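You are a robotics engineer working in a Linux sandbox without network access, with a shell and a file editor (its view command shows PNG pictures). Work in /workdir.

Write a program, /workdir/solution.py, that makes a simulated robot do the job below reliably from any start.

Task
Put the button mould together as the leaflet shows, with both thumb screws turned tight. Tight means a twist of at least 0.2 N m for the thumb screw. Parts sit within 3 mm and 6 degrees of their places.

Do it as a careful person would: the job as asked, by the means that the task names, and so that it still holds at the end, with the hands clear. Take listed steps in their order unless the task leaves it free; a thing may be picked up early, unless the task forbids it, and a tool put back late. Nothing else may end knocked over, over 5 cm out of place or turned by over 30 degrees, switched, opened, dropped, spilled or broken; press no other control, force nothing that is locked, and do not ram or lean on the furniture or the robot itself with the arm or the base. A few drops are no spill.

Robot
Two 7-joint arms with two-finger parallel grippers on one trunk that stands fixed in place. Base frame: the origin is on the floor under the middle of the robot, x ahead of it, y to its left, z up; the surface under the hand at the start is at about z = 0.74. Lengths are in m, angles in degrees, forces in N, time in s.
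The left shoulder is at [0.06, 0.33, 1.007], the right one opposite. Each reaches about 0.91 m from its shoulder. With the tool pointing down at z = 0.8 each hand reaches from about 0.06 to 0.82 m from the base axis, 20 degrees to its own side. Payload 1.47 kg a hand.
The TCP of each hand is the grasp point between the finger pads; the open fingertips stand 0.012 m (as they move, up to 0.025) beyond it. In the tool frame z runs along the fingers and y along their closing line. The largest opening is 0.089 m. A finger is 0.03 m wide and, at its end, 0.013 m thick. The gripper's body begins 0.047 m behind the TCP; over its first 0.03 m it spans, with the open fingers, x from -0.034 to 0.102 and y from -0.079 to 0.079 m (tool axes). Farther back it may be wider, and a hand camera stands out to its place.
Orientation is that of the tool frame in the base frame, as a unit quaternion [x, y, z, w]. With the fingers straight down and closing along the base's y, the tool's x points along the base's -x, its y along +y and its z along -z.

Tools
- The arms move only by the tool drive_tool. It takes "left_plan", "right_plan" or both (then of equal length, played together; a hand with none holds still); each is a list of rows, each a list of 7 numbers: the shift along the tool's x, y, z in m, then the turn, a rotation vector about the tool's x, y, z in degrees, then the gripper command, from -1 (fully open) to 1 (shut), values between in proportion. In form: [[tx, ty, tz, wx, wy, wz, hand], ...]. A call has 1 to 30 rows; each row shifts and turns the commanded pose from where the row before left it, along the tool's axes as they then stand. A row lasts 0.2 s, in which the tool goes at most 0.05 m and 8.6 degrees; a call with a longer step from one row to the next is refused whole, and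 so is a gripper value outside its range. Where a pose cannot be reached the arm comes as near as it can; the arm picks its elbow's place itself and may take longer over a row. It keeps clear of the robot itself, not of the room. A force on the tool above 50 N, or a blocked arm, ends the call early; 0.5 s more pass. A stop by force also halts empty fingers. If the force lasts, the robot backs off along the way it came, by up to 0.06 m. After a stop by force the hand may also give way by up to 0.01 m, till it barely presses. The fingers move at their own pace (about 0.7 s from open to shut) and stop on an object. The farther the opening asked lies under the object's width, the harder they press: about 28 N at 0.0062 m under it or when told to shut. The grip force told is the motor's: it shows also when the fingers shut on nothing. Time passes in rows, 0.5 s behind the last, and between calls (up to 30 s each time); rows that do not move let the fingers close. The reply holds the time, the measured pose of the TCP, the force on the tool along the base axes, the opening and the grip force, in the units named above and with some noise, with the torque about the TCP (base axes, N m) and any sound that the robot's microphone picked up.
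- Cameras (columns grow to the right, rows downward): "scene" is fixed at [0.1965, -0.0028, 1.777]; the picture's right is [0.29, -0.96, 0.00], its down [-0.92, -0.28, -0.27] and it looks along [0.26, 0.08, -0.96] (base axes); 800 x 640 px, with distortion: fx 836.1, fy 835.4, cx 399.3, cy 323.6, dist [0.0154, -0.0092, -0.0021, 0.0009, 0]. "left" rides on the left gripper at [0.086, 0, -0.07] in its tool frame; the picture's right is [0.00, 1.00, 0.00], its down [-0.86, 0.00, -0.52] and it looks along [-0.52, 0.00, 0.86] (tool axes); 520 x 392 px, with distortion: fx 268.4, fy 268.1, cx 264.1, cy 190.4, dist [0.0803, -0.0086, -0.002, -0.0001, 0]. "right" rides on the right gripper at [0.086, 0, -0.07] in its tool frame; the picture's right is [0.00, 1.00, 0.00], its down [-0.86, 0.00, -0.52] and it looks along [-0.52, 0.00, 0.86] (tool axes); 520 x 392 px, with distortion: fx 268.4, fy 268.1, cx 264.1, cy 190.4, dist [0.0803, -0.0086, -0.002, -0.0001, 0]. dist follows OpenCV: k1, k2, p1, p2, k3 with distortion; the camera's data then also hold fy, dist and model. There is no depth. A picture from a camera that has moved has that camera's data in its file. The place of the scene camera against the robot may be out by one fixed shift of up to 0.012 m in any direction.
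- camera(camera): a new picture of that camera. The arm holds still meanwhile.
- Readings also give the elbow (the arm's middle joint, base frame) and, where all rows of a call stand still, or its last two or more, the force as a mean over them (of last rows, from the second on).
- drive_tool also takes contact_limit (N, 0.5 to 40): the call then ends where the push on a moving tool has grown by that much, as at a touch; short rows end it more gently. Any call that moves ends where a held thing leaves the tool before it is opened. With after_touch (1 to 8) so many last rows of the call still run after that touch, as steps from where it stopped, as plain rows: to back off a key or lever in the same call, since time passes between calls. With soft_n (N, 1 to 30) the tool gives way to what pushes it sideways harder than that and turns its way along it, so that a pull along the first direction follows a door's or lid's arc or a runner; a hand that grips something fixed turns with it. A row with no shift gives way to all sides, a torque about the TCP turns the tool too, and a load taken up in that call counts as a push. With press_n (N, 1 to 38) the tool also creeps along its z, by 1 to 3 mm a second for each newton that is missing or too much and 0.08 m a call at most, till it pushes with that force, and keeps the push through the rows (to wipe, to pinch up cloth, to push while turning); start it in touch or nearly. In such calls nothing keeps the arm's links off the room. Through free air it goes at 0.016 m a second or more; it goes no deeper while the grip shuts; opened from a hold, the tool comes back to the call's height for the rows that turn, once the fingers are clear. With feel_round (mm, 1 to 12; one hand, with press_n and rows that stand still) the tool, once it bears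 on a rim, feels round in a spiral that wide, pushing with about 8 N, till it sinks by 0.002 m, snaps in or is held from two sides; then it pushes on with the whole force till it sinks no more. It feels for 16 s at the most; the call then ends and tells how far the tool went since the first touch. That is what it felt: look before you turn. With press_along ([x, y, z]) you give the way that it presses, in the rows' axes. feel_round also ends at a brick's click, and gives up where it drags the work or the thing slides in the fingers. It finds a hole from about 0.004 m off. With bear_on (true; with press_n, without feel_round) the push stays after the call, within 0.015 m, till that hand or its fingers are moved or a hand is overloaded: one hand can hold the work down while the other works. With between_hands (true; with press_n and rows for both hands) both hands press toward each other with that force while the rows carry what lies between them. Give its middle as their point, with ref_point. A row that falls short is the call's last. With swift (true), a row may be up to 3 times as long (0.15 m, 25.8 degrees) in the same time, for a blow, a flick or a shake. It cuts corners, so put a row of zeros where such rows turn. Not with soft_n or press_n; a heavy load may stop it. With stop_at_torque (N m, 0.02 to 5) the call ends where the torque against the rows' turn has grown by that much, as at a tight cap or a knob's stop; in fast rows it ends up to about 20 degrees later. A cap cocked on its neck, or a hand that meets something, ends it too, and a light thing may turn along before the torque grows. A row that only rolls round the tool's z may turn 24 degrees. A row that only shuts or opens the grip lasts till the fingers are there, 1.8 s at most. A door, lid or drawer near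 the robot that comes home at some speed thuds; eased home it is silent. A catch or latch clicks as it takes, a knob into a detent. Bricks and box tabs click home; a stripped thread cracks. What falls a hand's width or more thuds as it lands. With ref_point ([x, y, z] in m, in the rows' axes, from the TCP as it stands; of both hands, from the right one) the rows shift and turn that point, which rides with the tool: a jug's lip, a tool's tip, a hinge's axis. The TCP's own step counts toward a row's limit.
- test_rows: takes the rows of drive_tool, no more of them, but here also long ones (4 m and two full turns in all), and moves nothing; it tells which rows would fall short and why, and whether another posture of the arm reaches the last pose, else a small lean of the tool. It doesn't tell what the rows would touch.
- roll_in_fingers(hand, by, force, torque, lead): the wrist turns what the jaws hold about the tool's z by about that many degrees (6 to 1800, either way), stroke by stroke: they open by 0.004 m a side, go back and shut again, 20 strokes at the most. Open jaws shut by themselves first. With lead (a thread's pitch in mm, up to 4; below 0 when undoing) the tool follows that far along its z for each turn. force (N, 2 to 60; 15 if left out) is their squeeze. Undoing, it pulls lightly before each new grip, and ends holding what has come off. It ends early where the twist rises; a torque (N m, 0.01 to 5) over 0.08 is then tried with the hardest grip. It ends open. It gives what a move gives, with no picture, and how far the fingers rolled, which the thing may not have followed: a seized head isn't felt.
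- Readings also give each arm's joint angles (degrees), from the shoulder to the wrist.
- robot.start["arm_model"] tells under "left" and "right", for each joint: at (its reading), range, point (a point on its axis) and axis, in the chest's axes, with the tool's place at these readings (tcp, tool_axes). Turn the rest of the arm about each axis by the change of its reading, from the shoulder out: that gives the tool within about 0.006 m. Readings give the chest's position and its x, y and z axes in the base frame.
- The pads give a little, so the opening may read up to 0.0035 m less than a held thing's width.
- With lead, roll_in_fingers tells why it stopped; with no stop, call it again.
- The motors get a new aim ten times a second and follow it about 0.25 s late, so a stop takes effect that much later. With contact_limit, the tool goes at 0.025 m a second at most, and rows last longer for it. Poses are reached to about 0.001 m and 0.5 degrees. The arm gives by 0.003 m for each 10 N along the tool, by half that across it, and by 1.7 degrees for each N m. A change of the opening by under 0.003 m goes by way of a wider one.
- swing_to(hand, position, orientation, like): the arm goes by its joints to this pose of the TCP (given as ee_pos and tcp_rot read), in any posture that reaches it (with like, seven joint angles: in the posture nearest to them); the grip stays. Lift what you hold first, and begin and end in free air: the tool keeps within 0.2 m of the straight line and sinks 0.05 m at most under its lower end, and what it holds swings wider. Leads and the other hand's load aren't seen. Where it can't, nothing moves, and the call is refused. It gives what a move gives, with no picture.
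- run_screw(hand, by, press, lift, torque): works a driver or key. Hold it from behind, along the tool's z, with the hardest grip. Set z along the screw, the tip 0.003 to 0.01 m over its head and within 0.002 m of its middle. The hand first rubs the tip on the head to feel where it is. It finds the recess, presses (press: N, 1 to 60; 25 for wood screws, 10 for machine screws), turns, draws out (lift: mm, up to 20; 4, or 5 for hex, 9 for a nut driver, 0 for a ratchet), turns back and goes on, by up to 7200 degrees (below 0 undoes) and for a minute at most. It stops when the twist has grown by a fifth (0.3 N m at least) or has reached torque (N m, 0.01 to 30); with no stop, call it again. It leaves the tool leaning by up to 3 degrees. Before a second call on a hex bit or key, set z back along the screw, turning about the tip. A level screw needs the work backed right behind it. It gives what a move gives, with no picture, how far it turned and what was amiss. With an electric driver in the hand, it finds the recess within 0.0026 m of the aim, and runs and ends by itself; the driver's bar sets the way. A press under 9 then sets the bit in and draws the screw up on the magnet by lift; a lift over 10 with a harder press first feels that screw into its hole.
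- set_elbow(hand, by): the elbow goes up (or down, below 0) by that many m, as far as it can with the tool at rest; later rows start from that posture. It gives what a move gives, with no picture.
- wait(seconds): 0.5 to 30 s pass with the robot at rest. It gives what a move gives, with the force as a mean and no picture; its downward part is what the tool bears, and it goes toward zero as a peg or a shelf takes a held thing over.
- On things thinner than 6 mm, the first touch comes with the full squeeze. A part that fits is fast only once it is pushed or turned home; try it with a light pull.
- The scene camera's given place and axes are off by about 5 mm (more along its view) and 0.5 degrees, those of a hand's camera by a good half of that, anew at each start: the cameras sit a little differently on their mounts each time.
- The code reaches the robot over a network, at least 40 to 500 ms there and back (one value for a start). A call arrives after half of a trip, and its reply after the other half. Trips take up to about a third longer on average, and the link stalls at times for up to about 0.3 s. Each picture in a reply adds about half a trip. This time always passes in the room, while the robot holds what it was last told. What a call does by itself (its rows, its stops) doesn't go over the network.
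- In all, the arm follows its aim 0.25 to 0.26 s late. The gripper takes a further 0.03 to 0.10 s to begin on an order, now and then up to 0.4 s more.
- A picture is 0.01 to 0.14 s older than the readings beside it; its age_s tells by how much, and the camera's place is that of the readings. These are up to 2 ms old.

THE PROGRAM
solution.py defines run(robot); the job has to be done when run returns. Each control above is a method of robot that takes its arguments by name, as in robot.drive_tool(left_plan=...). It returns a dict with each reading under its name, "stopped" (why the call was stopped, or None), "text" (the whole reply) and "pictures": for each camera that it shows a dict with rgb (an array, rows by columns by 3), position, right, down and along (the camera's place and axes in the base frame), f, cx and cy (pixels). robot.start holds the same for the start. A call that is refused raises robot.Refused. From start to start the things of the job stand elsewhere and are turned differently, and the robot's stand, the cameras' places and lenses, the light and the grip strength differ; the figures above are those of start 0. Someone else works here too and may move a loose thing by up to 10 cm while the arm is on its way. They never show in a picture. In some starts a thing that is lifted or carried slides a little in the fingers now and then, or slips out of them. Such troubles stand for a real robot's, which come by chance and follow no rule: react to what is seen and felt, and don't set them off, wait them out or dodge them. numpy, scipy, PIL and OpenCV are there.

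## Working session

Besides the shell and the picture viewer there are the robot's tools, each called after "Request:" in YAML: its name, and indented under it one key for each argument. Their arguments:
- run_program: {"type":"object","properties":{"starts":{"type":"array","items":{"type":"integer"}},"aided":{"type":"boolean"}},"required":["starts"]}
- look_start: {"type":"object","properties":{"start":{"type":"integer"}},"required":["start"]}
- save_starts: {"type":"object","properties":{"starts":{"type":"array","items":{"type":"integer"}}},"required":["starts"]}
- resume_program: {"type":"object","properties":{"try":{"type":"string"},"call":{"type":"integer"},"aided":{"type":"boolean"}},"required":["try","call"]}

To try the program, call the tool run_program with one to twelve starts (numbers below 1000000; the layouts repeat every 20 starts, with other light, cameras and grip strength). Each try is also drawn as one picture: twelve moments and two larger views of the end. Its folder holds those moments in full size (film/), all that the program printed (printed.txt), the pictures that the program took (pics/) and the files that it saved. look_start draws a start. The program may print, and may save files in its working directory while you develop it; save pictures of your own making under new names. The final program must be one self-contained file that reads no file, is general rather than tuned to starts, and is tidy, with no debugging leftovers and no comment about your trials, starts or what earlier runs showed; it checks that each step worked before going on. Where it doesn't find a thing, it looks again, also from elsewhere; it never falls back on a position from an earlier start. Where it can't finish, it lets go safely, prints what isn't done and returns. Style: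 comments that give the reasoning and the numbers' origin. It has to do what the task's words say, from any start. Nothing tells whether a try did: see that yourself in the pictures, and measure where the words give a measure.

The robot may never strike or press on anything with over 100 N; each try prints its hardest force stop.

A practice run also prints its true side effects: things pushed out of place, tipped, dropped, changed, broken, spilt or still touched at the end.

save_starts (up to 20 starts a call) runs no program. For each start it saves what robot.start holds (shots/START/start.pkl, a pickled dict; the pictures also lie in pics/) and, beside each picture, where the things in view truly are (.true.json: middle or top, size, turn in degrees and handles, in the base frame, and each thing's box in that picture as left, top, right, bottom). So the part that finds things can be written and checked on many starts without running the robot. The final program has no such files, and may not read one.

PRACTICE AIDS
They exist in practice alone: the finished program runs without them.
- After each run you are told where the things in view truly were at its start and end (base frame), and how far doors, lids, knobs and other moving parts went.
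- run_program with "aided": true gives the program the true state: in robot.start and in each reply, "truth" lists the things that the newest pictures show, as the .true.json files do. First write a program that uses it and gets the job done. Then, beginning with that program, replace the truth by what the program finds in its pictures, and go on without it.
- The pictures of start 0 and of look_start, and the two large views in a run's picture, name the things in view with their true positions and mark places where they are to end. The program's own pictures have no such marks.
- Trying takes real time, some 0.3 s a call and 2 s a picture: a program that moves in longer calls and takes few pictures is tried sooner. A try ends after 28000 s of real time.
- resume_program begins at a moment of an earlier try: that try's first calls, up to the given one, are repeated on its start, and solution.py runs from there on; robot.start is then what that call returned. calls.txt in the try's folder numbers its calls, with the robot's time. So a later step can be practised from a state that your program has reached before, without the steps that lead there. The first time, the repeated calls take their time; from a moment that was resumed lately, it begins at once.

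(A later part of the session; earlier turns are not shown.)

```bash
cd /workdir; cat src/f_view.py src/g_find.py
```

```text
# ---------------------------------------------------------------- pictures

def ramp(value, low, high):
    return np.clip((value - low) / (high - low), 0, 1)


def paint(mask, points, value):
    cv2.fillConvexPoly(mask, cv2.convexHull(np.clip(points, -4000, 4000).round().astype(np.int32)), value)


class View:
    """A hand camera's picture.

    It is placed by the hand's own readings, not by the place that comes with it: for the right
    arm the two differ by 1.5 mm, more than a hole forgives.
    """

    def __init__(self, arm, picture, other):
        self.arm, self.tool, self.lens = arm, arm.pose, picture
        self.rgb = picture["rgb"].astype(np.float32)
        self.clear = np.ones(self.rgb.shape[:2], np.uint8)      # where no hand or arm is in the way
        knuckles = [[(-PAD, .012 * side, -.085), (PAD, .07 * side, -.045)] for side in (-1, 1)]
        for box in [*hand_boxes(arm.opening, arm.opening)[2:], *np.array(knuckles)]:
            paint(self.clear, self.project(carry(self.tool, corners_of([box]))), 0)
        self.clear[-12:] = 0                                    # the gripper's body
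        cube = np.array([*product((-1, 1), repeat=3)])
        centres, radii = other.balls(other.joints[None])
        self.clear &= 1 - self.shadow([*(centres[0, :, None] + radii[:, None, None] * cube),
                                       *(carry(other.pose, corners_of([box])) for box in hand_boxes(0, WIDEST))])
        self.clear = cv2.erode(self.clear, np.ones((7, 7)))
        self.cues = self.colour_cues()

    def tone(self, thing):
        """An image in which the thing is brighter than all around it, if there is one.

        A spring's coils are full of edges and its outline is lost in its shadow, but it is bluer
        than anything else.
        """
        if thing is SPRING:
            return 80 * np.log((self.rgb[..., 2] + 6) / (self.rgb[..., 1] + 6))
        return self.rgb[..., 0] if isinstance(thing, Block) else None

    def colour_cues(self):
        """Maps from 0 to 1 of each material.

        In logs of red and of blue over green, the mat reads (-0.72, -0.4), grey (0.05, -0.1),
        copper (0.58, -0.67), brass (0.3, -0.9) and the springs (-0.36, 0.37); the light and the
        camera move these by up to 0.1. Brightness is taken against the mat's.
        """
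        red, green, blue = np.moveaxis(np.log(cv2.GaussianBlur(self.rgb, (0, 0), .7) + 6), -1, 0)
        warm, cool = red - green, blue - green
        mat = self.clear & (warm <= np.percentile(warm[self.clear > 0], 15))
        bright = green - np.median(green[mat > 0])
        plain = np.minimum(ramp(cool, .15, 0), ramp(warm - cool, .65, .45))
        return {"mat": np.minimum(ramp(warm, -.3, -.42), plain),
                "pale": np.minimum(ramp(bright, -.5, .05), ramp(warm, -.22, -.05)),
                "copper": ramp(warm - cool, .45, .75),
                "blue": ramp(cool, 0, .18),
                "black": np.minimum(plain, np.maximum(   # a screw's end faces mirror the mat
                    np.minimum(ramp(warm, -.4, -.15), ramp(bright, .25, -.15)), ramp(bright, -.7, -1.1)))}

    def place(self, mount=None):
        return self.tool @ self.arm.camera @ nudge(self.arm.mount if mount is None else mount)

    def project(self, points, mount=None):
        """Pixels (column, row) of points in the base frame; OpenCV's lens model."""
        place = self.place(mount)
        x, y, z = np.moveaxis((points - place[:3, 3]) @ place[:3, :3], -1, 0)
        x, y = x / np.maximum(z, 1e-4), y / np.maximum(z, 1e-4)
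        k1, k2, p1, p2, k3 = self.lens["dist"]
        r2 = np.minimum(x * x + y * y, 2.5)             # beyond the picture's corners it would fold
        radial = 1 + r2 * (k1 + r2 * (k2 + r2 * k3))
        xy, xx, yy = np.clip(x * y, -2, 2), np.minimum(x * x, 2), np.minimum(y * y, 2)
        return np.stack([self.lens["f"] * (x * radial + 2 * p1 * xy + p2 * (r2 + 2 * xx)) + self.lens["cx"],
                         self.lens["fy"] * (y * radial + 2 * p2 * xy + p1 * (r2 + 2 * yy)) + self.lens["cy"]],
                        -1)

    def sample(self, image, pixels):
        """An image's values at pixels in a two-dimensional array; 0 outside the picture."""
        return cv2.remap(image.astype(np.float32), np.clip(pixels, -9, 999).astype(np.float32), None,
                         cv2.INTER_LINEAR)

    def sees(self, points):
        return self.sample(self.clear, self.project(points)[None])[0] > .99

    def shadow(self, shapes):
        """A mask of where these convex clouds of points stand in the picture."""
        mask = np.zeros_like(self.clear)
        for points in shapes:
            if (carry(inverse(self.place()), points)[:, 2] > .02).all():
                paint(mask, self.project(points), 1)
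        return mask


# ---------------------------------------------------------------- finding things roughly

class Chart:
    """One cue on a level plane, put together from several views. Rows run along x, columns along y."""

    def __init__(self, views, cue, height, window, step, hidden=()):
        self.step = step
        xs, ys = (np.arange(a, b, step) for a, b in zip(*window))
        self.grid = np.stack(np.meshgrid(xs, ys, [BENCH + height], indexing="ij"), -1)[:, :, 0]
        total, seen, self.most = np.zeros((3, len(xs), len(ys)), np.float32)
        for view in views:
            pixels = view.project(self.grid)
            # Steep views count most: in them a tall thing covers little but its own place.
            steep = unit(view.place()[:3, 3] - self.grid)[..., 2]
            weight = view.sample(view.clear > view.shadow(hidden), pixels) * (steep > .45) * steep ** 6
            values = view.sample(view.cues[cue], pixels)
            if cue == "copper":         # a flat top may glare white; the other views then decide
                weight *= view.sample(view.rgb[..., 1] < .8 * view.rgb[..., 1].max(), pixels)
            total += weight * values
            seen += weight
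            self.most = np.maximum(self.most, values * (weight > 0))
        self.values = total / np.maximum(seen, 1e-6)

    def match(self, pattern, reach, angles, count):
        """The best places of a pattern, a function of x and y in its own frame: (score, pose)."""
        ticks = self.step * np.arange(-int(reach / self.step), int(reach / self.step) + 1)
        x, y = np.meshgrid(ticks, ticks, indexing="ij")
        best, turned = np.full(self.values.shape, -9.), np.zeros(self.values.shape)
        for angle in angles:
            c, s = np.cos(np.radians(angle)), np.sin(np.radians(angle))
            score = cv2.filter2D(self.values, -1, pattern(c * x + s * y, c * y - s * x).astype(np.float32),
                                 borderType=cv2.BORDER_CONSTANT)
            turned[score > best] = angle
            best = np.maximum(best, score)
        found = []
        for _ in range(count):
            peak = np.unravel_index(best.argmax(), best.shape)
            found.append((best[peak], shift(self.grid[peak]) @ turn(Z, turned[peak])))
            best[np.linalg.norm(self.grid - self.grid[peak], axis=2) < max(.018, reach / 2)] = -9
        return found


def share(region):
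    return region / max(region.sum(), 1)


def block_pattern(block):
    """Scores 1 for a pale face with dark holes and a dark margin."""
    def pattern(x, y):
        beyond = np.maximum(abs(x) - block.half[0], abs(y) - block.half[1])
        holes = np.any([np.hypot(x - a, y - b) < radius for a, b, radius in block.holes], axis=0)
        weight = min(.5, 6 * holes.sum() / (beyond < 0).sum())
        return (share((beyond < 0) & ~holes) - weight * share(holes)
                - (1 - weight) * share((beyond > 0) & (beyond < .012)))
    return pattern


def leaflet_pattern(x, y):
    """The lowest 3 cm of the leaflet, with bare mat before and beside it."""
    sheet = (x > 0) & (x < .03) & (abs(y) < LEAFLET_HALF)
    before = (x < 0) & (x > -.02) & (abs(y) < LEAFLET_HALF)
    beside = (x > 0) & (x < .02) & (abs(y) > LEAFLET_HALF) & (abs(y) < LEAFLET_HALF + .04)
    return share(sheet) - .8 * share(before) - .2 * share(beside)


def standing_pattern(kind):
    def pattern(x, y):
        beyond = np.hypot(x, y) - kind.radius(kind.face)
        return share(beyond < 0) - .7 * share((beyond > .002) & (beyond < .008))
    return pattern


def lying_pattern(kind):
    def pattern(x, y):
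        beyond = np.maximum(abs(y) - kind.radius(x + kind.length / 2), abs(x) - kind.length / 2)
        return share(beyond < 0) - share((beyond > .002) & (beyond < .008))
    return pattern


def lying_pose(kind, middle):
    """The pose of a part that lies with its middle at this place and its top toward the place's x.

    It rests on its widest ring and, if it is top-heavy like a screw, on its foot.
    """
    widest = max(kind.profile, key=lambda ring: ring[1])
    rise = np.arctan2(widest[1] - kind.radius(.001), widest[0]) if kind is SCREW else 0
    axis = np.cos(rise) * middle[:3, 0] + np.sin(rise) * Z
    level = BENCH + widest[1] * np.cos(rise) + (kind.length / 2 - widest[0]) * np.sin(rise)
    return along(np.append(middle[:2, 3], level) - kind.length / 2 * axis, axis)


# ---------------------------------------------------------------- measuring by edges

def circle(count):
    """Points on a unit circle, and its tangents there."""
    angles = np.linspace(0, 2 * np.pi, count, endpoint=False)
    points = np.column_stack([np.cos(angles), np.sin(angles), 0 * angles])
    return points, np.cross(Z, points)


def block_outline(block, rim):
    """Points on the edges of a block's face, and tangents that have the face on their right."""
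    points, tangents = [], []
    for x, y, radius in block.holes:
        ring, tangent = circle(int(12 + 1500 * radius))
        points.append((x, y, 0) + radius * ring)
        tangents.append(tangent)
    corners = np.array([(1, 1, 0), (1, -1, 0), (-1, -1, 0), (-1, 1, 0), (1, 1, 0)]) * (*block.half, 0)
    for a, b in zip(corners, corners[1:]) if rim else ():
        points.append(np.linspace(a, b, int(np.linalg.norm(b - a) / .005))[1:-1])
        tangents.append(np.tile(unit(b - a), (len(points[-1]), 1)))
    return np.vstack(points), np.vstack(tangents)


def part_shapes(kind, pose):
    """A part as a row of convex pieces."""
    hoops = carry(pose, rings(kind, 24))
    return [np.vstack(pair) for pair in zip(hoops, hoops[1:])]


def part_outline(kind, pose, view, floor):
    """Points on a round part's outline above the floor, and tangents that have it on their right."""
    eye = carry(inverse(pose), view.place()[None, :3, 3])[0]
    heights = np.arange(.0015, kind.length - .001, .002)
    radii = kind.radius(heights)
    slopes = (kind.radius(heights + .0005) - kind.radius(heights - .0005)) / .001
    grazing = (radii + slopes * (eye[2] - heights)) / np.hypot(*eye[:2])    # cosine of the flank's angle
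    flank = (abs(slopes) < .6) & (abs(grazing) < .95)
    points, tangents, faces = [], [], []
    for side in (-1, 1):
        angles = np.arctan2(eye[1], eye[0]) + side * np.arccos(grazing[flank])
        outward = np.column_stack([np.cos(angles), np.sin(angles), 0 * angles])
        points.append(radii[flank, None] * outward + heights[flank, None] * Z)
        tangents.append(slopes[flank, None] * outward + Z)
        faces.append(np.zeros(len(angles), bool))
    for height in kind.rims:
        ring, tangent = circle(int(16 + 1800 * kind.radius(height)))
        points.append(kind.radius(height) * ring + height * Z)
        tangents.append(tangent)
        # The rim of an end that faces the camera shows all round.
        faces.append(np.full(len(ring), kind is not SPRING and height == kind.face and eye[2] > height + .01))
    points, tangents, faces = map(np.concatenate, (points, tangents, faces))
    placed = carry(pose, points)
    pixels, normals = across(view, placed, tangents @ pose[:3, :3].T)
    beside = view.sample(view.shadow(part_shapes(kind, pose)), pixels + 1.6 * np.array([normals, -normals]))
    keep = (faces | (beside.min(0) < .5)) & (placed[:, 2] > floor)
    tangents[beside[0] < beside[1]] *= -1
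    return points[keep], tangents[keep]


def across(view, points, tangents):
    """The pixels of points on an edge, and the unit directions across it in the picture."""
    pixels = view.project(points)
    way = unit(view.project(points + 1e-4 * tangents) - pixels + 1e-9)
    return pixels, np.column_stack([-way[:, 1], way[:, 0]])


def edges_near(view, pixels, normals, reach, tone):
    """How far along each normal the strongest edge lies, to a fraction of a pixel; and if one does.

    The tone must grow along the normal; without one, any change of colour counts.
    """
    steps = np.arange(-reach - 2, reach + 2.01, .25)
    lines = view.sample(view.rgb if tone is None else tone, pixels[:, None] + steps[:, None] * normals[:, None])
    slopes = 4 * gaussian_filter1d(lines, 3, axis=1, order=1)[:, 7:-7]
    if tone is None:
        slopes, lines = np.linalg.norm(slopes, axis=2) / np.sqrt(3), lines.mean(2)
    steps = steps[7:-7]
    before, middle, after = slopes[:, :-2], slopes[:, 1:-1], slopes[:, 2:]
    peaks = np.where((middle >= before) & (middle > after), middle, 0)
    pick = np.arange(len(pixels)), (peaks * np.exp(-.7 * (steps[1:-1] / reach) ** 2)).argmax(1)
    bend = np.minimum(before[pick] - 2 * middle[pick] + after[pick], -1e-6)
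    offsets = steps[1:-1][pick[1]] + .25 * np.clip(.5 * (before[pick] - after[pick]) / bend, -1, 1)
    return offsets, peaks[pick] > 1.2 + .02 * abs(lines).mean(1)      # the grain stays under this


SLIDE, SLIDE_AND_TURN, STAND_FREE = np.eye(6)[:2], np.eye(6)[[0, 1, 5]], np.eye(6)[[0, 1, 2, 5]]


def fit(views, thing, pose, freedoms, doubt, floor=0., calibrate=False):
    """Moves a thing's pose until its edges lie on those in the pictures.

    `freedoms` are rows of shifts and turns in the base's axes, and `doubt` is how far off the
    pose may be. With `calibrate`, the camera's place on the hand is fitted too. Gives the pose and
    the share of its edges that were found within a pixel.
    """
    flat, arm = isinstance(thing, Block), views[0].arm
    middle = shift(pose[:3, 3] + (0 if flat else thing.length / 2 * pose[:3, 2]))
    count, first = len(freedoms), pose

    def moved(x):
        return middle @ nudge(x[:count] @ freedoms) @ inverse(middle) @ first

    def marks(pose, doubt):
        for view in views:
            points, tangents = (block_outline(thing, not calibrate) if flat
                                else part_outline(thing, pose, view, floor))
            seen = view.sees(carry(pose, points)) if len(points) else []
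            if np.sum(seen) > 8:
                pixels, normals = across(view, carry(pose, points[seen]), tangents[seen] @ pose[:3, :3].T)
                reach = max(1.5, doubt * view.lens["f"] / np.linalg.norm(view.place()[:3, 3] - middle[:3, 3]))
                tone = view.tone(thing)
                offsets, found = edges_near(view, pixels, normals, reach, tone)
                if tone is not None and found.any():    # a bright thing blooms by up to a pixel all round
                    offsets -= np.clip(np.median(offsets[found]), -1, 1)
                yield view, points[seen], pixels + offsets[:, None] * normals, normals, found, offsets, reach

    def misfit(x, marked):
        errors = [((view.project(carry(moved(x), points), x[count:] if calibrate else None) - edges)
                   * normals).sum(1)[found] / max(.3, reach / 4)
                  for view, points, edges, normals, found, _, reach in marked]
        return np.concatenate([*errors, x / .01])       # what the edges leave open stays as it was

    x = np.zeros(count + 6 * calibrate)
    if calibrate:
        x[count:] = arm.mount
    for share_of_doubt in (1, .6, .35, .2, .1):
        x = least_squares(misfit, x, args=([*marks(moved(x), doubt * share_of_doubt)],), loss="cauchy",
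                          x_scale=1e-3, max_nfev=12).x
        if calibrate:
            arm.mount = x[count:]
    hits = [found & (abs(offsets) < 1) for *_, found, offsets, _ in marks(moved(x), 0)]
    return moved(x), np.concatenate(hits).mean() if hits else 0.


# ---------------------------------------------------------------- finding the things

REACHABLE = ((.1, -.62), (.98, .68))    # the corners of what both hands can reach


def steepest(views, point, count=3):
    """The views that show a point most nearly from above."""
    showing = [view for view in views if view.sees(point[None])[0]]
    return sorted(showing, key=lambda view: -unit(view.place()[:3, 3] - point)[2])[:count]


def brightness(views, points):
    return np.mean([view.sample(view.rgb[..., 0], view.project(points)[None])[0] for view in views], 0)


def find_limits(room, views):
    """Finds the leaflet and the mat's ends: the bench's edge, the wall and the next workplace."""
    chart = Chart(views, "mat", 0, REACHABLE, .003)
    mat, xs, ys = chart.most > .5, chart.grid[:, 0, 0], chart.grid[0, :, 1]
    rows = mat.mean(1) > .2
    front = xs[rows.argmax()]
    columns = mat[(xs > front + .03) & (xs < front + .35)].mean(0) > .6
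    if not (rows.any() and columns.any()):
        return False
    room.front, room.neighbour, room.wall = front, ys[columns].min(), ys[columns].max()
    chart = Chart(views, "pale", 0, room.window, .004)
    (score, pose), = chart.match(leaflet_pattern, LEAFLET_HALF + .05, range(-40, 41), 1)
    note("limits", room.front, room.neighbour, room.wall, pose[:2, 3], score)  # DEV
    room.leaflet = pose if score > .6 else None
    return score > .6


def find_block(room, views, block):
    """Puts a block into the room, if the views show it."""
    room.blocks.pop(block, None)
    chart = Chart(views, "pale", block.top, room.window, .002, room.shapes(parts=False))
    best, most = None, .6
    for _, guess in chart.match(block_pattern(block), np.hypot(*block.half) + .012,
                                range(0, 360 if block is RACK else 180, 4), 3):
        above = steepest(views, guess[:3, 3], 1)
        if above and not room.block_at(guess[:3, 3]):
            # With its height left free, the fit forgives a camera that is not yet calibrated.
            pose, score = fit(above, block, guess, STAND_FREE, .008)
            if score > most and abs(pose[2, 3] - guess[2, 3]) < .012:
                best, most = shift((guess[2, 3] - pose[2, 3]) * Z) @ pose, score
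    if best is None:
        return
    above = steepest(views, best[:3, 3], 2)
    if block in (BASE, PLATE):          # their ends differ only by the pin's hole, which shows dark
        (x, y), = PIN_HOLES
        hole, opposite = brightness(above[:1], carry(best, np.array([(x, y, 0), (-x, -y, 0)])))
        best = best @ turn(Z, 180 * (hole > opposite))
    room.blocks[block], _ = fit(above, block, best, SLIDE_AND_TURN, .003)


def measure(room, views, part, doubt):
    """The part as the views show it near where it is thought to be."""
    pose, score = fit(views, part.kind, part.pose, SLIDE if part.stands else SLIDE_AND_TURN, doubt,
                      room.floor_at(part.middle) + .001)
    return Part(part.kind, pose, score)


def guesses(room, views, kind, standing, window):
    """Parts that the colours suggest, standing or lying on the bench."""
    height = kind.face if standing else kind.width / 2
    hidden = [shape for shape in room.shapes() if not BENCH < shape[:, 2].max() < BENCH + height]
    chart = Chart(views, kind.cue, height, window, .002, hidden)
    if standing:
        places = chart.match(standing_pattern(kind), .024, [0], kind.count + 4)
    else:
        places = chart.match(lying_pattern(kind), kind.length / 2 + .012, range(0, 360, 8), kind.count + 4)
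    places = [place for score, place in places if score > .2 and not room.block_at(place[:3, 3])]
    if standing:
        return [Part(kind, shift((*place[:2, 3], BENCH))) for place in places]
    flips = (0, 45, 90, 135) if kind is SPRING else (0, 180)    # from above, a lying spring is a square
    return [Part(kind, lying_pose(kind, place @ turn(Z, flip))) for place in places for flip in flips]


def homes(room, kind):
    """The pillars come in their rack, and the pin in its block."""
    block, places = {PILLAR: (RACK, RACK_PLACES), PIN: (STAND, ((0, 0),))}.get(kind, (None, ()))
    return [Part(kind, room.blocks[block] @ shift((*place, -block.top))) for place in places
            if block in room.blocks]


def overlap(a, b):
    along_a, along_b = (np.linspace(part.at(.004), part.at(part.kind.length - .004), 12) for part in (a, b))
    return np.linalg.norm(along_a[:, None] - along_b, axis=2).min() < .008


def find_parts(room, views, window):
    """Replaces what is known of the loose parts in a window by what the views show.

    True parts show 0.7 or more of their edges and chance fits up to 0.5; a pale pillar in its pale
    rack shows 0.5 or more, and its empty hole up to 0.35.
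    """
    def inside(part):
        return (window[0] < part.middle[:2]).all() and (part.middle[:2] < window[1]).all()

    room.loose = [part for part in room.loose if not inside(part)]
    for kind in KINDS:
        # A spring looks much the same standing or lying, so both are weighed at once.
        ways = {SPRING: [(True, False)], SCREW: [(False,)]}.get(kind, [(), (True,), (False,)])
        for stances in ways:
            if not room.missing(kind):
                break
            parts = [part for standing in stances for part in guesses(room, views, kind, standing, window)]
            parts = [measure(room, above, part, .004) for part in (parts if stances else homes(room, kind))
                     if inside(part) and (above := steepest(views, part.middle))]
            note(kind.name, stances, [(np.round(p.middle[:2] * 1000).tolist(), round(float(p.score), 2)) for p in parts])  # DEV
            for part in sorted(parts, key=lambda part: -part.score):
                if (part.score > (.6 if stances else .42) and room.missing(kind)
                        and not any(overlap(part, other) for other in room.loose)):
                    room.loose.append(part)
```

```bash
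cd /workdir; cat src/i_survey.py src/j_job.py
```

```text
# ---------------------------------------------------------------- taking stock

class Survey(Hands):
    """Fills the room with what the hand cameras show."""

    HEIGHT = .43                # of the camera over the bench: the fingers then clear the leaflet

    def views_from(self, spots):
        """Pictures from high above these spots, each by the hand on its side."""
        views = []
        for arm in self.busy_first():
            own = [spot for spot in spots if self.by_nearness(spot)[0] is arm]
            while own:
                own.sort(key=lambda spot: -apart(spot, arm.pose[:3, 3]))
                views.append(self.look_down(arm, *own.pop(), self.HEIGHT))
        return [view for view in views if view]

    def views_round(self, arm, point, height=.15, yaws=(90, 180, 270)):
        """Close pictures of a point from as many of three sides as the hand can get to."""
        views, above = [], shift((*point[:2], BENCH + height))
        for yaw in yaws:
            if any(self.go_to_any(arm, [above @ turn(Z, yaw + more) @ DOWN]) for more in (0, 20, -20, 40, -40)):
                views.append(self.look(arm))
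        return views

    def close_views(self, point):
        """Close pictures of a point from at least two sides, by whichever hand can take them."""
        for height, arm in product((.16, .22, .33), self.by_nearness(point)):
            if arm.aim < WIDEST:
                arm.fingers(WIDEST)
            if len(views := self.views_round(arm, point, height)) > 1:
                return views
        raise Trouble("neither hand gets near enough for a close look")

    def explore(self):
        """Finds the bench's limits and the base, and calibrates both cameras on it."""
        room, views = self.room, []
        self.make_room()
        for spots in (product((.38, .64), (.2, -.2)), product((.3, .5, .7), (.3, .03, -.25))):
            views += self.views_from([*spots])
            if find_limits(room, views):
                find_block(room, views, BASE)
                if BASE in room.blocks:
                    break
        else:
            raise Trouble("the bench with the mould's base was not found")
        close = [view for arm in self.busy_first()
                 for view in self.calibrate(arm, [view for view in views if view.arm is arm])]
        room.blocks[BASE], score = fit(close, BASE, room.blocks[BASE], SLIDE_AND_TURN, .002)
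        note("base", room.blocks[BASE][:3, 3] * 1000, score)  # DEV
        if score < .7:
            raise Trouble("the two cameras do not agree on the base's place")

    def calibrate(self, arm, far):
        """Looks at the base from three sides, which tells the camera's error from the base's place."""
        rough, close = self.room.blocks[BASE], []
        for height, yaws in ((.15, (90, 180, 270)), (.19, (225, 135, 45))):
            close += self.views_round(arm, rough[:3, 3], height, yaws)
            arm.mount = np.zeros(6)
            base, score = fit(close + far, BASE, rough, SLIDE_AND_TURN, .008, calibrate=True)
            note("calibrated", arm.side, len(close), score, arm.mount * 1000)  # DEV
            if score > .8 and len(close) > 2:
                self.room.blocks[BASE] = base
                return close
        raise Trouble(f"the {arm.side} camera could not be calibrated on the base")

    def take_stock(self):
        """Finds all loose things afresh, from more places while any is missing."""
        room, views = self.room, []
        y = room.blocks[BASE][1, 3]
        for behind, beside in (((.08, .33), (.34, .09, -.22)), ((.05, .2, .45), (.38, .21, -.06, -.36))):
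            views += self.views_from([(room.front + a, y + b) for a, b in product(behind, beside)])
            for block in (RACK, STAND) if room.plate_is_on else (PLATE, RACK, STAND):
                find_block(room, views, block)
            if PLATE in room.blocks and not len(room.rest):
                room.rest = carry(room.blocks[PLATE], REST)
            find_parts(room, views, room.window)
            # Which way a fallen part lies shows only from near by.
            for part in [part for part in room.loose if not part.stands and part.kind is not SCREW]:
                find_parts(room, self.close_views(part.middle), (part.middle[:2] - .06, part.middle[:2] + .06))
            note("stock", {b.name: np.round(p[:2, 3] * 1000).tolist() for b, p in room.blocks.items()}, [room.missing(k) for k in KINDS])  # DEV
            if PLATE in room.blocks and not any(map(room.missing, KINDS)):
                return


# ---------------------------------------------------------------- carrying

class Carrier(Survey):
    """Takes things up and leaves them, by sight and by touch."""

    def plan(self, thing, sources, targets, holds, cloud):
        """The two ends of a carry, for the nearer hand if it can do it."""
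        for arm in self.by_nearness(sources[0, :3, 3]):
            if found := plan_carry(self.room, thing, sources, targets, holds, cloud, arm):
                note("plan", thing.name, arm.side, [(round(180 - lean_of(r.low)), round(float(r.cost), 1), round(r.opening * 1000)) for r in found])  # DEV
                return found
        return None

    def plan_part(self, part, targets, cloud, tilts=(30, 42, 54, 66)):
        sources, holds = ((spun(part.pose), standing_holds(part.kind)) if part.stands
                          else (part.pose[None], lying_holds(part, tilts)))
        return self.plan(part.kind, sources, targets, [*holds], cloud)

    def check(self, arm, thing, pose, doubt):
        """A thing's pose as the hand now sees it. It may have been moved since it was found."""
        view = self.look(arm)
        if thing is PLATE:
            seen, score = fit([view], PLATE, pose, SLIDE_AND_TURN, doubt)
        else:
            part = measure(self.room, [view], Part(thing, pose), doubt)
            seen, score = part.pose, part.score
        note("check", thing.name, pose[:3, 3] * 1000, (seen - pose)[:3, 3] * 1000, round(score, 2))  # DEV
        if score < .45 or apart(seen[:3, 3], pose[:3, 3]) > 2.5 * doubt:
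            raise Trouble(f"the {thing.name} is not seen where it was")
        return seen

    def approach(self, thing, reach, fixed=False):
        """Brings the open fingers round a thing, looking twice on the way. Gives its pose.

        A `fixed` thing's place is known better than a picture tells it.
        """
        arm, pose = reach.arm, reach.thing
        arm.fingers(reach.opening)
        self.go(reach)
        top = carry(pose, skin(thing))[:, 2].max()
        tips = carry(reach.low, corners_of(hand_boxes(reach.opening, reach.opening)))[:, 2].min()
        over = shift((top + .008 - tips) * Z)
        for doubt, move in ((.004, arm.line), (.003, arm.settle)):
            pose = pose if fixed else self.check(arm, thing, pose, doubt)
            move(over @ pose @ reach.hold)
        arm.line(pose @ reach.hold, .01, contact_limit=8)
        if arm.pose[2, 3] - (pose @ reach.hold)[2, 3] > .003:
            raise Trouble(f"the fingers met something on their way round the {thing.name}")
        return pose

    def feel_grip(self, arm, thing):
        if not arm.holds(thing):
            raise Trouble(f"the fingers stand {arm.opening * 1000:.0f} mm apart and do not hold the {thing.name}")

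    def lower(self, thing, reach, goal, depth):
        """Lowers a held thing until the tool is at the goal. Tells whether it got there.

        On the way it has to enter a hole of that depth, or go over a pillar of that height; where
        it lands on the rim, it feels for the way in. A thing that has slid in the fingers is home
        before the tool is, so 9 mm are allowed, under half of the shallowest hole.
        """
        arm = reach.arm
        self.go(reach)
        for radius in (3, 6):
            arm.line(shift((depth + .015) * Z) @ goal)
            arm.settle(shift((depth + .015) * Z) @ goal)
            self.feel_grip(arm, thing)
            self.look(arm)  # DEV
            arm.line(shift(-.002 * Z) @ goal, .01, contact_limit=5)
            note("left over", (arm.pose - goal)[:3, 3] * 1000)  # DEV
            if depth and arm.holds(thing) and arm.pose[2, 3] - goal[2, 3] > .004:
                # 3 N: a harder push turns a slim part in the fingers.
                arm.drive([np.zeros(6)] * 2, press_n=3, feel_round=radius, press_along=(-arm.pose[2, :3]).tolist())
                note("left over", (arm.pose - goal)[:3, 3] * 1000)  # DEV
            self.feel_grip(arm, thing)
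            if arm.pose[2, 3] - goal[2, 3] < .009 or not depth:
                return True
        return False

    def release(self, reach):
        """Opens no wider than the neighbours allow, and draws the fingers off slowly."""
        arm = reach.arm
        arm.fingers(reach.opening)
        arm.load = NOTHING
        arm.rise(.02, .007)
        view = self.look(arm)
        arm.rise(reach.high[2, 3] - arm.pose[2, 3])
        return view

    def move(self, thing, take, leave, depth=0.):
        """Carries a thing from one reach to the other. Gives a close picture of where it was left."""
        arm = take.arm
        pose = self.approach(thing, take)
        arm.fingers(0)
        self.feel_grip(arm, thing)
        # The fingers centre the thing between them; the rest of the hand's error stays in the hold.
        origin = arm.pose
        error = inverse(pose @ take.hold) @ origin
        hold = take.hold @ shift(error[:3, 3] * (1, 0, 1)) @ turn(Y, np.degrees(error[0, 2]))
        note("hold", thing.name, np.round(hold, 5).tolist())  # DEV
        self.look(arm)  # DEV
        arm.load = carry(inverse(hold), skin(thing)[::20])
        sunk = 0. if thing is PLATE else max(0., round(self.room.floor_at(pose[:3, 3]) - pose[2, 3], 3))
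        arm.rise(sunk + .01, .01)
        arm.rise(take.high[2, 3] - arm.pose[2, 3])
        self.look(arm)  # DEV
        if self.lower(thing, leave, leave.thing @ hold, depth):
            return self.release(leave)
        # It does not sit in the fingers as thought. Put back as it was taken, it can be taken anew.
        short = arm.pose[2, 3] - (leave.thing @ hold)[2, 3]
        arm.rise(leave.high[2, 3] - arm.pose[2, 3], .02)
        self.lower(thing, take, origin, sunk)
        self.release(take)
        raise Trouble(f"the {thing.name} stopped {short * 1000:.0f} mm short of its seat")

    def let_go(self):
        """Sets down whatever is still held, and brings the hands up empty and open."""
        for arm in self.busy_first():
            if len(arm.load) and arm.opening > .004:
                arm.rise(BENCH + .02 - arm.pose[2, 3], .02, contact_limit=4)
            arm.load = NOTHING
            if arm.pose[2, 3] < SAFE + .03:
                arm.fingers(max(arm.opening + .008, arm.aim) if arm.aim == 0 else arm.aim)
                arm.rise(SAFE + .04 - arm.pose[2, 3], .015)
            arm.fingers(WIDEST)


# ---------------------------------------------------------------- the job

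TOLERANCE, TILT_TOLERANCE = .003, 6     # from the task
TIGHT, TWIST = .2, .35                  # N m: what the task calls tight, and what is asked for


def depth_of(thing):
    """How far over its seat a thing is when it first meets the mould."""
    pillars = PILLAR.length + PILLAR.seat
    return {SPRING: pillars, PLATE: pillars - SPRING.length, SCREW: PLATE_SEAT}.get(thing, .02)


class Job(Carrier):
    """The leaflet's steps."""

    def seen_at(self, views, thing, seat):
        """Where in or on its seat these views show a thing, if they do."""
        freedoms = np.eye(6) if thing is PLATE else np.eye(6)[:3] if len(views) > 1 else np.eye(6)[2:3]
        floor = self.room.floor_at(seat[:3, 3]) + .001
        pose, score = max((fit(views, thing, shift(share * depth_of(thing) * Z) @ seat, freedoms, .004, floor)
                           for share in (0, .33, .67, 1)), key=lambda found: found[1])
        note("seat", thing.name, len(views), (pose - seat)[:3, 3] * 1000, round(lean_of(pose), 1), round(score, 2))  # DEV
        return pose if score > .55 else None

    def is_home(self, pose, seat):
        return (pose is not None and np.linalg.norm((pose - seat)[:3, 3]) < TOLERANCE
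                and lean_of(pose) < TILT_TOLERANCE)

    def inspect(self, thing, seat, view=None):
        """Tells whether a thing sits in its seat, and notes it if it is there but not home."""
        pose = self.seen_at([view], thing, seat) if view else None
        if not self.is_home(pose, seat):
            pose = self.seen_at(self.close_views(seat[:3, 3]), thing, seat)
        home = self.is_home(pose, seat)
        if pose is not None and thing is PLATE:
            self.room.blocks[PLATE], self.room.plate_is_on = seat if home else pose, home
        elif pose is not None:
            (self.room.fitted if home else self.room.loose).append(Part(thing, seat if home else pose))
        return home

    def plan_fit(self, part, seat, cloud):
        """A carry to the seat. A slanting grip may have to let go early, with the part well guided."""
        for early in (0,) if part.stands or part.kind is SCREW else (0, .4 * depth_of(part.kind)):
            if found := self.plan_part(part, spun(shift(early * Z) @ seat), cloud):
                return found
        return None

    def move_aside(self, part, seat, later):
        """Puts a part where one grip will suit both it and its seat, with `later` standing about."""
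        kind, cloud = part.kind, self.room.cloud(part)
        for spot, yaw in product(self.room.free_spots(np.vstack([cloud, later])), (None, 180, 135, 225, 90, 270)):
            if (part.stands and yaw is not None) or (kind is SCREW and not part.stands and yaw is None):
                continue
            moved = Part(kind, shift(spot) if yaw is None else lying_pose(kind, shift(spot) @ turn(Z, yaw)))
            if not self.plan_fit(moved, seat, later):
                continue
            for grip in (kind, SCREW_BY_NECK) if kind is SCREW else (kind,):
                tilts = (30, 42, 54) if yaw is None else (81, 96, 111, 126) if grip is not kind else (66, 81, 96, 111)
                if found := self.plan_part(Part(grip, part.pose), spun(moved.pose) if yaw is None else moved.pose[None],
                                           cloud, tilts):
                    view = self.move(grip, *found)
                    part.pose = measure(self.room, [view], moved, .006).pose
                    return True
        return False

    def clear_the_way(self):
        """Moves aside a screw that the finished mould would shut in."""
        room = self.room
        seat = room.blocks[BASE] @ shift((*SCREW_HOLES[0], 0))
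        for screw in [part for part in room.loose if part.kind is SCREW]:
            later = room.cloud(screw, finished=True)
            if not self.plan_fit(screw, seat, later):
                self.move_aside(screw, seat, later)

    def fit_part(self, kind, hole):
        room = self.room
        # A screw is first stood in its hole; it reaches its seat by turning.
        seat = room.blocks[BASE] @ shift((*hole, 0 if kind is SCREW else kind.seat))
        if room.missing(kind) and self.inspect(kind, seat):     # it may have dropped into place
            return
        parts = sorted((part for part in room.loose if part.kind is kind),
                       key=lambda part: (part.stands, apart(part.middle, seat[:3, 3])))
        for aside, part in product((False, True), parts):
            if not aside or self.move_aside(part, seat, room.cloud(part)):
                if found := self.plan_fit(part, seat, room.cloud(part)):
                    break
        else:
            raise Trouble(f"no {kind.name} is within reach" if parts else f"no {kind.name} was found")
        take, leave = found
        view = self.move(kind, take, leave, depth_of(kind) - (leave.thing - seat)[2, 3])
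        room.loose.remove(part)
        if not self.inspect(kind, seat, view):
            raise Trouble(f"the {kind.name} is not seen in its seat")

    def fit_plate(self):
        room = self.room
        seat = room.blocks[BASE] @ shift(PLATE_SEAT * Z)
        if PLATE not in room.blocks and self.inspect(PLATE, seat):
            return
        if PLATE not in room.blocks:
            raise Trouble("the stripper plate was not found")
        # The fingertips take the eye 10 mm over the face.
        holds = [(0, shift((.01 + tip_of(PLATE.width)) * Z) @ turn(Z, yaw) @ DOWN) for yaw in (0, 180)]
        found = self.plan(PLATE, room.blocks[PLATE][None], seat[None], holds, room.cloud(PLATE))
        if not found:
            raise Trouble("the stripper plate is not within reach")
        view = self.move(PLATE, *found, depth_of(PLATE))
        del room.blocks[PLATE]
        if not self.inspect(PLATE, seat, view):
            raise Trouble("the stripper plate is not seen in its seat")

    def tighten(self, hole):
        """Turns a screw until the wrist feels the twist asked for."""
        room, seat = self.room, self.room.seat(SCREW, hole)
        screw = min(room.fitted, key=lambda part: apart(part.middle, seat[:3, 3]))
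        _, hold = next(standing_holds(SCREW))
        for arm in self.busy_first():
            if reach := best_reach(room, arm, SCREW, spun(screw.pose), hold, room.cloud(screw), arm.joints,
                                   (.007,), .06):
                break
        else:
            raise Trouble("a thumb screw is not within reach")
        self.approach(SCREW, reach, fixed=True)
        for _ in range(4):      # a call turns about 1000 degrees, and its 8 mm of thread take 2300
            reply = arm.call("roll_in_fingers", hand=arm.side, by=1440, lead=1000 * PITCH, torque=TWIST)
            screw.pose[2, 3] = max(seat[2, 3], screw.pose[2, 3] - PITCH * reply.get("fingers rolled", 0) / 360)
            if stopped := reply["stopped"]:
                break
        self.release(reach)
        slipped = re.search(r"(\d+\.\d+) N m", stopped or "")
        if not ("rose to the torque" in (stopped or "") or slipped and float(slipped[1]) > 1.25 * TIGHT):
            raise Trouble(f"a thumb screw does not come tight: {stopped or 'it turns on and on'}")
        screw.pose = seat

    def look_over(self):
        """Checks from three sides that the plate and both screws are down in their places."""
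        room = self.room
        views = self.close_views(room.blocks[BASE][:3, 3])
        for thing, seat in ((PLATE, room.blocks[PLATE]), *((SCREW, room.seat(SCREW, hole)) for hole in SCREW_HOLES)):
            if not self.is_home(self.seen_at(views, thing, seat), seat):
                raise Trouble(f"the {thing.name} is not seen down in its place")

    def steps(self):
        """What is to be done, in order: (name, method, arguments)."""
        yield "finding the base", self.explore, ()
        yield "freeing the screws", self.clear_the_way, ()
        for kind in KINDS:
            if kind is SCREW:
                yield "fitting the stripper plate", self.fit_plate, ()
            # The far seats come first, while no part stands in front of them.
            for number, hole in enumerate(SEATS[kind][::-1], 1):
                yield f"fitting {kind.name} {number}", self.fit_part, (kind, hole)
        # The second screw presses the plate down further, so the first is then tried again.
        for number, name in ((0, "tightening screw 1"), (1, "tightening screw 2"), (0, "trying screw 1 again")):
            yield name, self.tighten, (SCREW_HOLES[::-1][number],)
        yield "the final check", self.look_over, ()

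    def assemble(self):
        """Works through the steps, trying each up to four times. Gives those that are not done."""
        todo, failures, stale = [*self.steps()], 0, False
        while todo and failures < 4:
            name, step, arguments = todo[0]
            try:
                if failures:
                    self.let_go()
                if stale and step != self.explore:
                    self.take_stock()
                step(*arguments)
                todo, failures, stale = todo[1:], 0, step == self.explore
            except Trouble as trouble:
                print(f"While {name}: {trouble}.")
                note("TROUBLE", trouble)  # DEV
                failures, stale = failures + 1, True
        return [name for name, _, _ in todo]


def run(robot):
    job = Job(robot)
    undone = job.assemble()
    try:
        job.let_go()
        for arm in job.busy_first():
            job.rest(arm)
    except Trouble as trouble:
        print(f"While drawing the hands back: {trouble}.")
    print(f"Not done: {', '.join(undone)}." if undone else "The mould is assembled and both screws are tight.")
```

```bash
cd /workdir; cat harness.py fake.py tmp/plan_all.py dev_world.py dev_log.py tmp/ed.py; ls runs tmp | head -150
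```

```text
# ================================================================ development only
import pickle, sys, time, traceback
np.set_printoptions(suppress=True, precision=2, linewidth=200)
LOG = []

class Spy:
    def __init__(s, robot): s.r = robot; s.start = robot.start; s.Refused = robot.Refused; s.n = 0; s.f = open('trace.txt', 'w')
    def __getattr__(s, name):
        def call(**k):
            try: r = getattr(s.r, name)(**k)
            except s.Refused as e:
                print('  REFUSED', name, e, file=s.f, flush=True); raise
            s.n += 1
            LOG.append(dict(name=name, args=k, reply=dict(r), n=s.n))
            if name != 'camera':
                h = k.get('hand') or ('left' if 'left_plan' in k else 'right')
                opts = {a: (np.round(b, 2).tolist() if isinstance(b, list) else b) for a, b in k.items() if not a.endswith('_plan') and a not in ('position', 'orientation', 'hand', 'like', 'press_along')}
                print(f"  #{s.n} {name} {h} t={r['time']}", np.array(r[h + '_ee_pos']) * 1000, 'F', r[h + '_force'], 'o', r[h + '_opening'], opts, '|', r['stopped'] or '', {a: b for a, b in r.items() if 'sound' in a or 'hear' in a or 'first touch' in a or 'rolled' in a} or '', file=s.f, flush=True)
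            else: print(f"  #{s.n} camera {k['camera']}", file=s.f, flush=True)
            return r
        return call

def note(*a):
    print('NOTE', *a, file=SPY.f, flush=True)

_run = run
def run(robot):
    global SPY
    SPY = Spy(robot); t = time.time()
    try: _run(SPY)
    except Exception: traceback.print_exc(file=sys.stdout)
    pickle.dump([dict(name='start', reply=dict(robot.start), n=0)] + LOG, open('log.pkl', 'wb'))
    print('calls', SPY.n, 'sim', max([e['reply'].get('time', 0) for e in LOG] + [0]), 'real', round(time.time() - t), 'cpu', round(time.process_time()))
"""Kinematic stand-in for the robot, to catch bugs before spending simulator time."""
import pickle, numpy as np, sys, importlib.util
from scipy.spatial.transform import Rotation
class Refused(Exception): pass
class Fake:
    Refused=Refused
    def __init__(s,S,start):
        s.start=pickle.load(open(f'/workdir/shots/{start}/start.pkl','rb')); s.S=S
        s.r={k:v for k,v in s.start.items() if k not in('pictures','arm_model')}
        s.arms={h:S.Arm(s,s.r,h) for h in('left','right')}
    def set(s,h,q):
        P=s.arms[h].forward(q[None])[0][0]
        s.r[h+'_ee_pos']=P[:3,3].round(4).tolist(); s.r[h+'_tcp_rot']=Rotation.from_matrix(P[:3,:3]).as_quat().tolist(); s.r[h+'_joint angles']=np.degrees(q).tolist()
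    def reply(s): return dict(s.r,stopped=None,text='',pictures={})
    def swing_to(s,hand,position,orientation,like):
        s.set(hand,np.radians(like)); s.r['time']+=3; return s.reply()
    def drive_tool(s,left_plan=None,right_plan=None,**k):
        h='left' if left_plan else 'right'; a=s.arms[h]; P=a.pose; q=a.joints[None]
        rows=left_plan or right_plan; assert len(rows)<=30
        for row in rows:
            assert np.linalg.norm(row[:3])<=.05 and np.linalg.norm(row[3:6])<=8.6,row
            P=P@s.S.nudge(np.r_[row[:3],np.radians(row[3:6])]); q,ok=a.follow(q,P[None],8)
            if not ok[0]: print("   short",h,P[:3,3].round(3),np.degrees(q).round())
        s.set(h,q[0]); s.r[h+'_opening']=(1-row[6])/2*.089; s.r['time']+=.2*len(rows)+.7
        return s.reply()
    def camera(s,camera): return dict(pictures={camera:s.start['pictures'][camera]},stopped=None,text='')
    def roll_in_fingers(s,**k): return dict(s.reply(),stopped='tight')
if __name__=='__main__':
    import solution as S, os
    os.chdir('tmp')
    for k in sys.argv[1:]: S.LOG.clear(); S.run(Fake(S,int(k)))
"""Runs the whole job on the kinematic stand-in with true places instead of pictures."""
import sys; sys.path.insert(0,'/workdir')
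from dev_world import *
import built as B, fake, time
def layout(job,s):
    T=truth(s); room=job.room
    pil=sorted([o for o in T if o['name']=='guide pillar'],key=lambda o:o['centre'][1])
    pl=next(o for o in T if o['name']=='stripper plate'); pin=next(o for o in T if 'pin' in o['name'])
    bx,by=BASES[s%20]
    room.front,room.wall,room.neighbour=bx-.14,by+.492,by-.51
    room.leaflet=shift((bx+.255,by+.02,BENCH))
    room.blocks={BASE:shift((bx,by,.78)),PLATE:shift((*pl['centre'][:2],.762))@turn(Z,pl['yaw']+90),STAND:shift((*pin['centre'][:2],.78))@turn(Z,pin['yaw']-90),
      RACK:shift((*np.mean([o['centre'][:2] for o in pil],0),.758))@turn(Z,pil[0]['yaw']-90)@shift((.028,0,0))}
    room.rest=carry(room.blocks[PLATE],REST)
    for o in T:
        k=NAMES.get(o['name'])
        if k: room.loose.append(Part(k,lying_pose(k,shift(o['centre'])@turn(Z,o['yaw']-90)) if k is SCREW else shift((*o['centre'][:2],BENCH))))
    back=max(p.middle[0]+.05 for p in room.loose if abs(p.middle[1]-by)<.22); room.leaflet[0,3]=max(room.leaflet[0,3],back)
BASES={0:(.44,-.01),1:(.54,-.01),2:(.39,.04),3:(.39,-.01),4:(.54,-.01),5:(.34,.04),6:(.34,-.01),7:(.39,-.01),8:(.44,.09),9:(.34,.04),10:(.54,-.01),11:(.34,-.01),12:(.44,.04),13:(.44,-.01),14:(.39,-.01),15:(.54,-.01),16:(.39,-.01),17:(.34,-.01),18:(.44,-.01),19:(.44,-.01)}
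class J(B.Job):
    def explore(self):
        layout(self,self.s)
        self.make_room()
    def check(self,arm,thing,pose,doubt): return pose
    def feel_grip(self,arm,thing): pass
    def look(self,arm): return None
    def recover(self): raise Trouble('stop')
B.fit=lambda views,thing,pose,*a,**k:(pose,1.)
notes=[]
B.note=lambda *a: notes.append(a)
if __name__=='__main__':
  for s in map(int,sys.argv[1:]):
    notes.clear(); t=time.time(); job=J(fake.Fake(B,s)); job.s=s
    try: job.assemble(); res='ok'
    except Trouble as e: res='FAIL'
    print(s,res,round(time.time()-t),' '.join(f"{n[1].split()[-1][:3]}{n[2][0].upper()}{n[3][0][0]}/{n[3][1][0]}:{n[3][0][1]+n[3][1][1]:.0f}" for n in notes if n[0]=='plan' and (n[3][0][0] or n[3][1][0] or n[3][0][1]+n[3][1][1]>3)),flush=True)
from dev_log import *
from built import *
from dev_truth import truth_of
import os, json
os.chdir('/workdir')
np.set_printoptions(precision=2,suppress=True,linewidth=200)
def P(p): return f"({p[0,3]*1000:.1f},{p[1,3]*1000:.1f},{np.degrees(np.arctan2(p[1,0],p[0,0])):.1f})"
def world(run):
    """calibrated views and the room's blocks of a logged run (first 12 pictures)"""
    arms,V=logviews(run); room=Room(list(arms.values())); f=f'tmp/world_{run}.pkl'
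    if os.path.exists(f):
        d=pickle.load(open(f,'rb'))
        for h,a in arms.items(): a.mount=d['mount'][h]
        room.front,room.wall,room.neighbour,room.leaflet=d['lim']; room.blocks={b:d['blocks'][b.name] for b in (BASE,PLATE,RACK,STAND) if b.name in d['blocks']}
        return room,V
    find_limits(room,V[:6]); find_block(room,V[:6],BASE)
    for a in arms.values(): fit([v for v in V[:12] if v.arm is a],BASE,room.blocks[BASE],SLIDE_AND_TURN,.008,calibrate=True)
    room.blocks[BASE],_=fit(V[6:12],BASE,room.blocks[BASE],SLIDE_AND_TURN,.002)
    for b in (PLATE,RACK,STAND): find_block(room,V[:6],b)
    pickle.dump(dict(mount={h:a.mount for h,a in arms.items()},lim=(room.front,room.wall,room.neighbour,room.leaflet),blocks={b.name:p for b,p in room.blocks.items()}),open(f,'wb'))
    return room,V
NAMES={'copper core':CORE,'die spring':SPRING,'guide pillar':PILLAR,'brass locating pin':PIN,'thumb screw':SCREW}
def truth(start):
    T=truth_of(start%20+20)
    for o in truth_of(start%20):
        if not any(o['name']==p['name'] and np.allclose(o['centre'],p['centre'],atol=6e-3) for p in T): T.append(o)
    return T
RUNS=[f'012_start{s}' for s in (23,24,25,26,29,30,34,35)]
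import re,glob
def calibrated(run):
    """views of a full run with the mounts from its trace"""
    arms,V=logviews(run)
    for m in re.finditer(r'NOTE calibrated (\w+) \d+ \S+ \[(.*?)\]',open(f'runs/{run}/trace.txt').read()): arms[m[1]].mount=np.array(m[2].split(),float)/1000
    return arms,V
def crop(v,centre,marks=(),r=45,k=4):
    c=v.project(centre[None])[0].round().astype(int); im=cv2.copyMakeBorder(bgr(v),99,99,99,99,0)
    im=cv2.resize(im[c[1]-r+99:c[1]+r+99,c[0]-r+99:c[0]+r+99],None,fx=k,fy=k,interpolation=cv2.INTER_CUBIC)
    for pts,col in marks:
        for p in (v.project(pts)-c+r+.5)*k: cv2.circle(im,tuple(p.round().astype(int)),1,col,-1)
    return im
def sheet(ims,name,cols=4):
    ims=list(ims)
    while len(ims)%cols: ims.append(0*ims[0])
    cv2.imwrite(name,np.vstack([np.hstack(ims[i:i+cols]) for i in range(0,len(ims),cols)]))
def stock_room(run,upto=None):
    """room and first-pass views of a full run"""
    arms,V=calibrated(run); room=Room(list(arms.values())); T=open(f'runs/{run}/trace.txt').read()
    last=int(re.findall(r'#(\d+) camera',T.split('NOTE stock')[0])[-1]); V=[v for v in V if v.n<=last]
    find_limits(room,V[:4]); find_block(room,V[:4],BASE); room.blocks[BASE],_=fit(V[4:10],BASE,room.blocks[BASE],SLIDE_AND_TURN,.008)
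    return room,V[10:]
import pickle, sys, types, re, numpy as np
sys.path.insert(0,'/workdir')
import build; S=build.load()
def logviews(run):
    """arms (mount zero) and a View for each picture of a logged run"""
    L=pickle.load(open(f'/workdir/runs/{run}/log.pkl','rb'))
    if L[0]['name']=='start': r=L[0]['reply']; L=L[1:]
    else: r=pickle.load(open(f'/workdir/shots/{run.split("start")[1]}/start.pkl','rb'))
    rob=types.SimpleNamespace(start=r); rd=dict(r)
    arms={h:S.Arm(rob,rd,h) for h in('left','right')}; out=[]
    for e in L:
        r=e['reply']
        if e['name']=='camera':
            h=e['args']['camera']
            if h=='scene': continue
            v=S.View(arms[h],r['pictures'][h],arms['right' if h=='left' else 'left']); v.n=e['n']; v.truth=r.get('truth'); v.opening=arms[h].opening; v.rd=dict(rd); out.append(v)
        else: rd.update({k:v for k,v in r.items() if k.startswith(('left_','right_'))})
    return arms,out
def bgr(v): return np.ascontiguousarray(v.rgb[...,::-1].astype(np.uint8))
def show(v):
    c=v.cues; im=np.zeros(v.rgb.shape)
    for k,col in dict(mat=(0,90,0),pale=(150,150,150),copper=(0,110,255),blue=(255,60,0),black=(200,0,200)).items(): im+=c[k][...,None]*col
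    im[v.clear==0]=im[v.clear==0]*.3+30
    return np.clip(im,0,255).astype(np.uint8)
def edit(p,*pairs):
    p='/workdir/'+p; s=open(p).read()
    for a,b in pairs:
        assert s.count(a)==1,(p,a,s.count(a)); s=s.replace(a,b)
    open(p,'w').write(s)
runs:
002_start0
003_start0
004_start0
005_start0
006_start0
007_start0
008_start0
009_start0
011_start1
011_start11
011_start17
011_start2
012_start23
012_start24
012_start25
012_start26
012_start29
012_start30
012_start34
012_start35
013_start0
013_start1
013_start10
013_start11
013_start13
013_start17
013_start2
013_start3
013_start4
013_start5
013_start7
013_start8

tmp:
a.png
bench.pkl
built.py
corr.npy
ed.py
leaf.png
log.pkl
m.png
m2.png
mk.py
mkbench.py
mounts0.pkl
o.txt
o1.txt
p0.txt
p1.txt
pics.py
plan_all.py
probe8.py
probe_survey.py
sc0.png
sc1.png
sc2.png
sc3.png
sc4.png
t1.py
t10.py
t11.py
t12.py
t13.py
t2.py
t20.py
t21.py
t22.py
t23.py
t24.py
t25.py
t26.py
t27.py
t28.py
t3.py
t4.py
t5.py
t6.py
t7.py
t8.py
t9.py
trace.txt
world_012_start23.pkl
world_012_start24.pkl
world_012_start25.pkl
world_012_start26.pkl
world_012_start29.pkl
world_012_start30.pkl
world_012_start34.pkl
world_012_start35.pkl
z5.png
```

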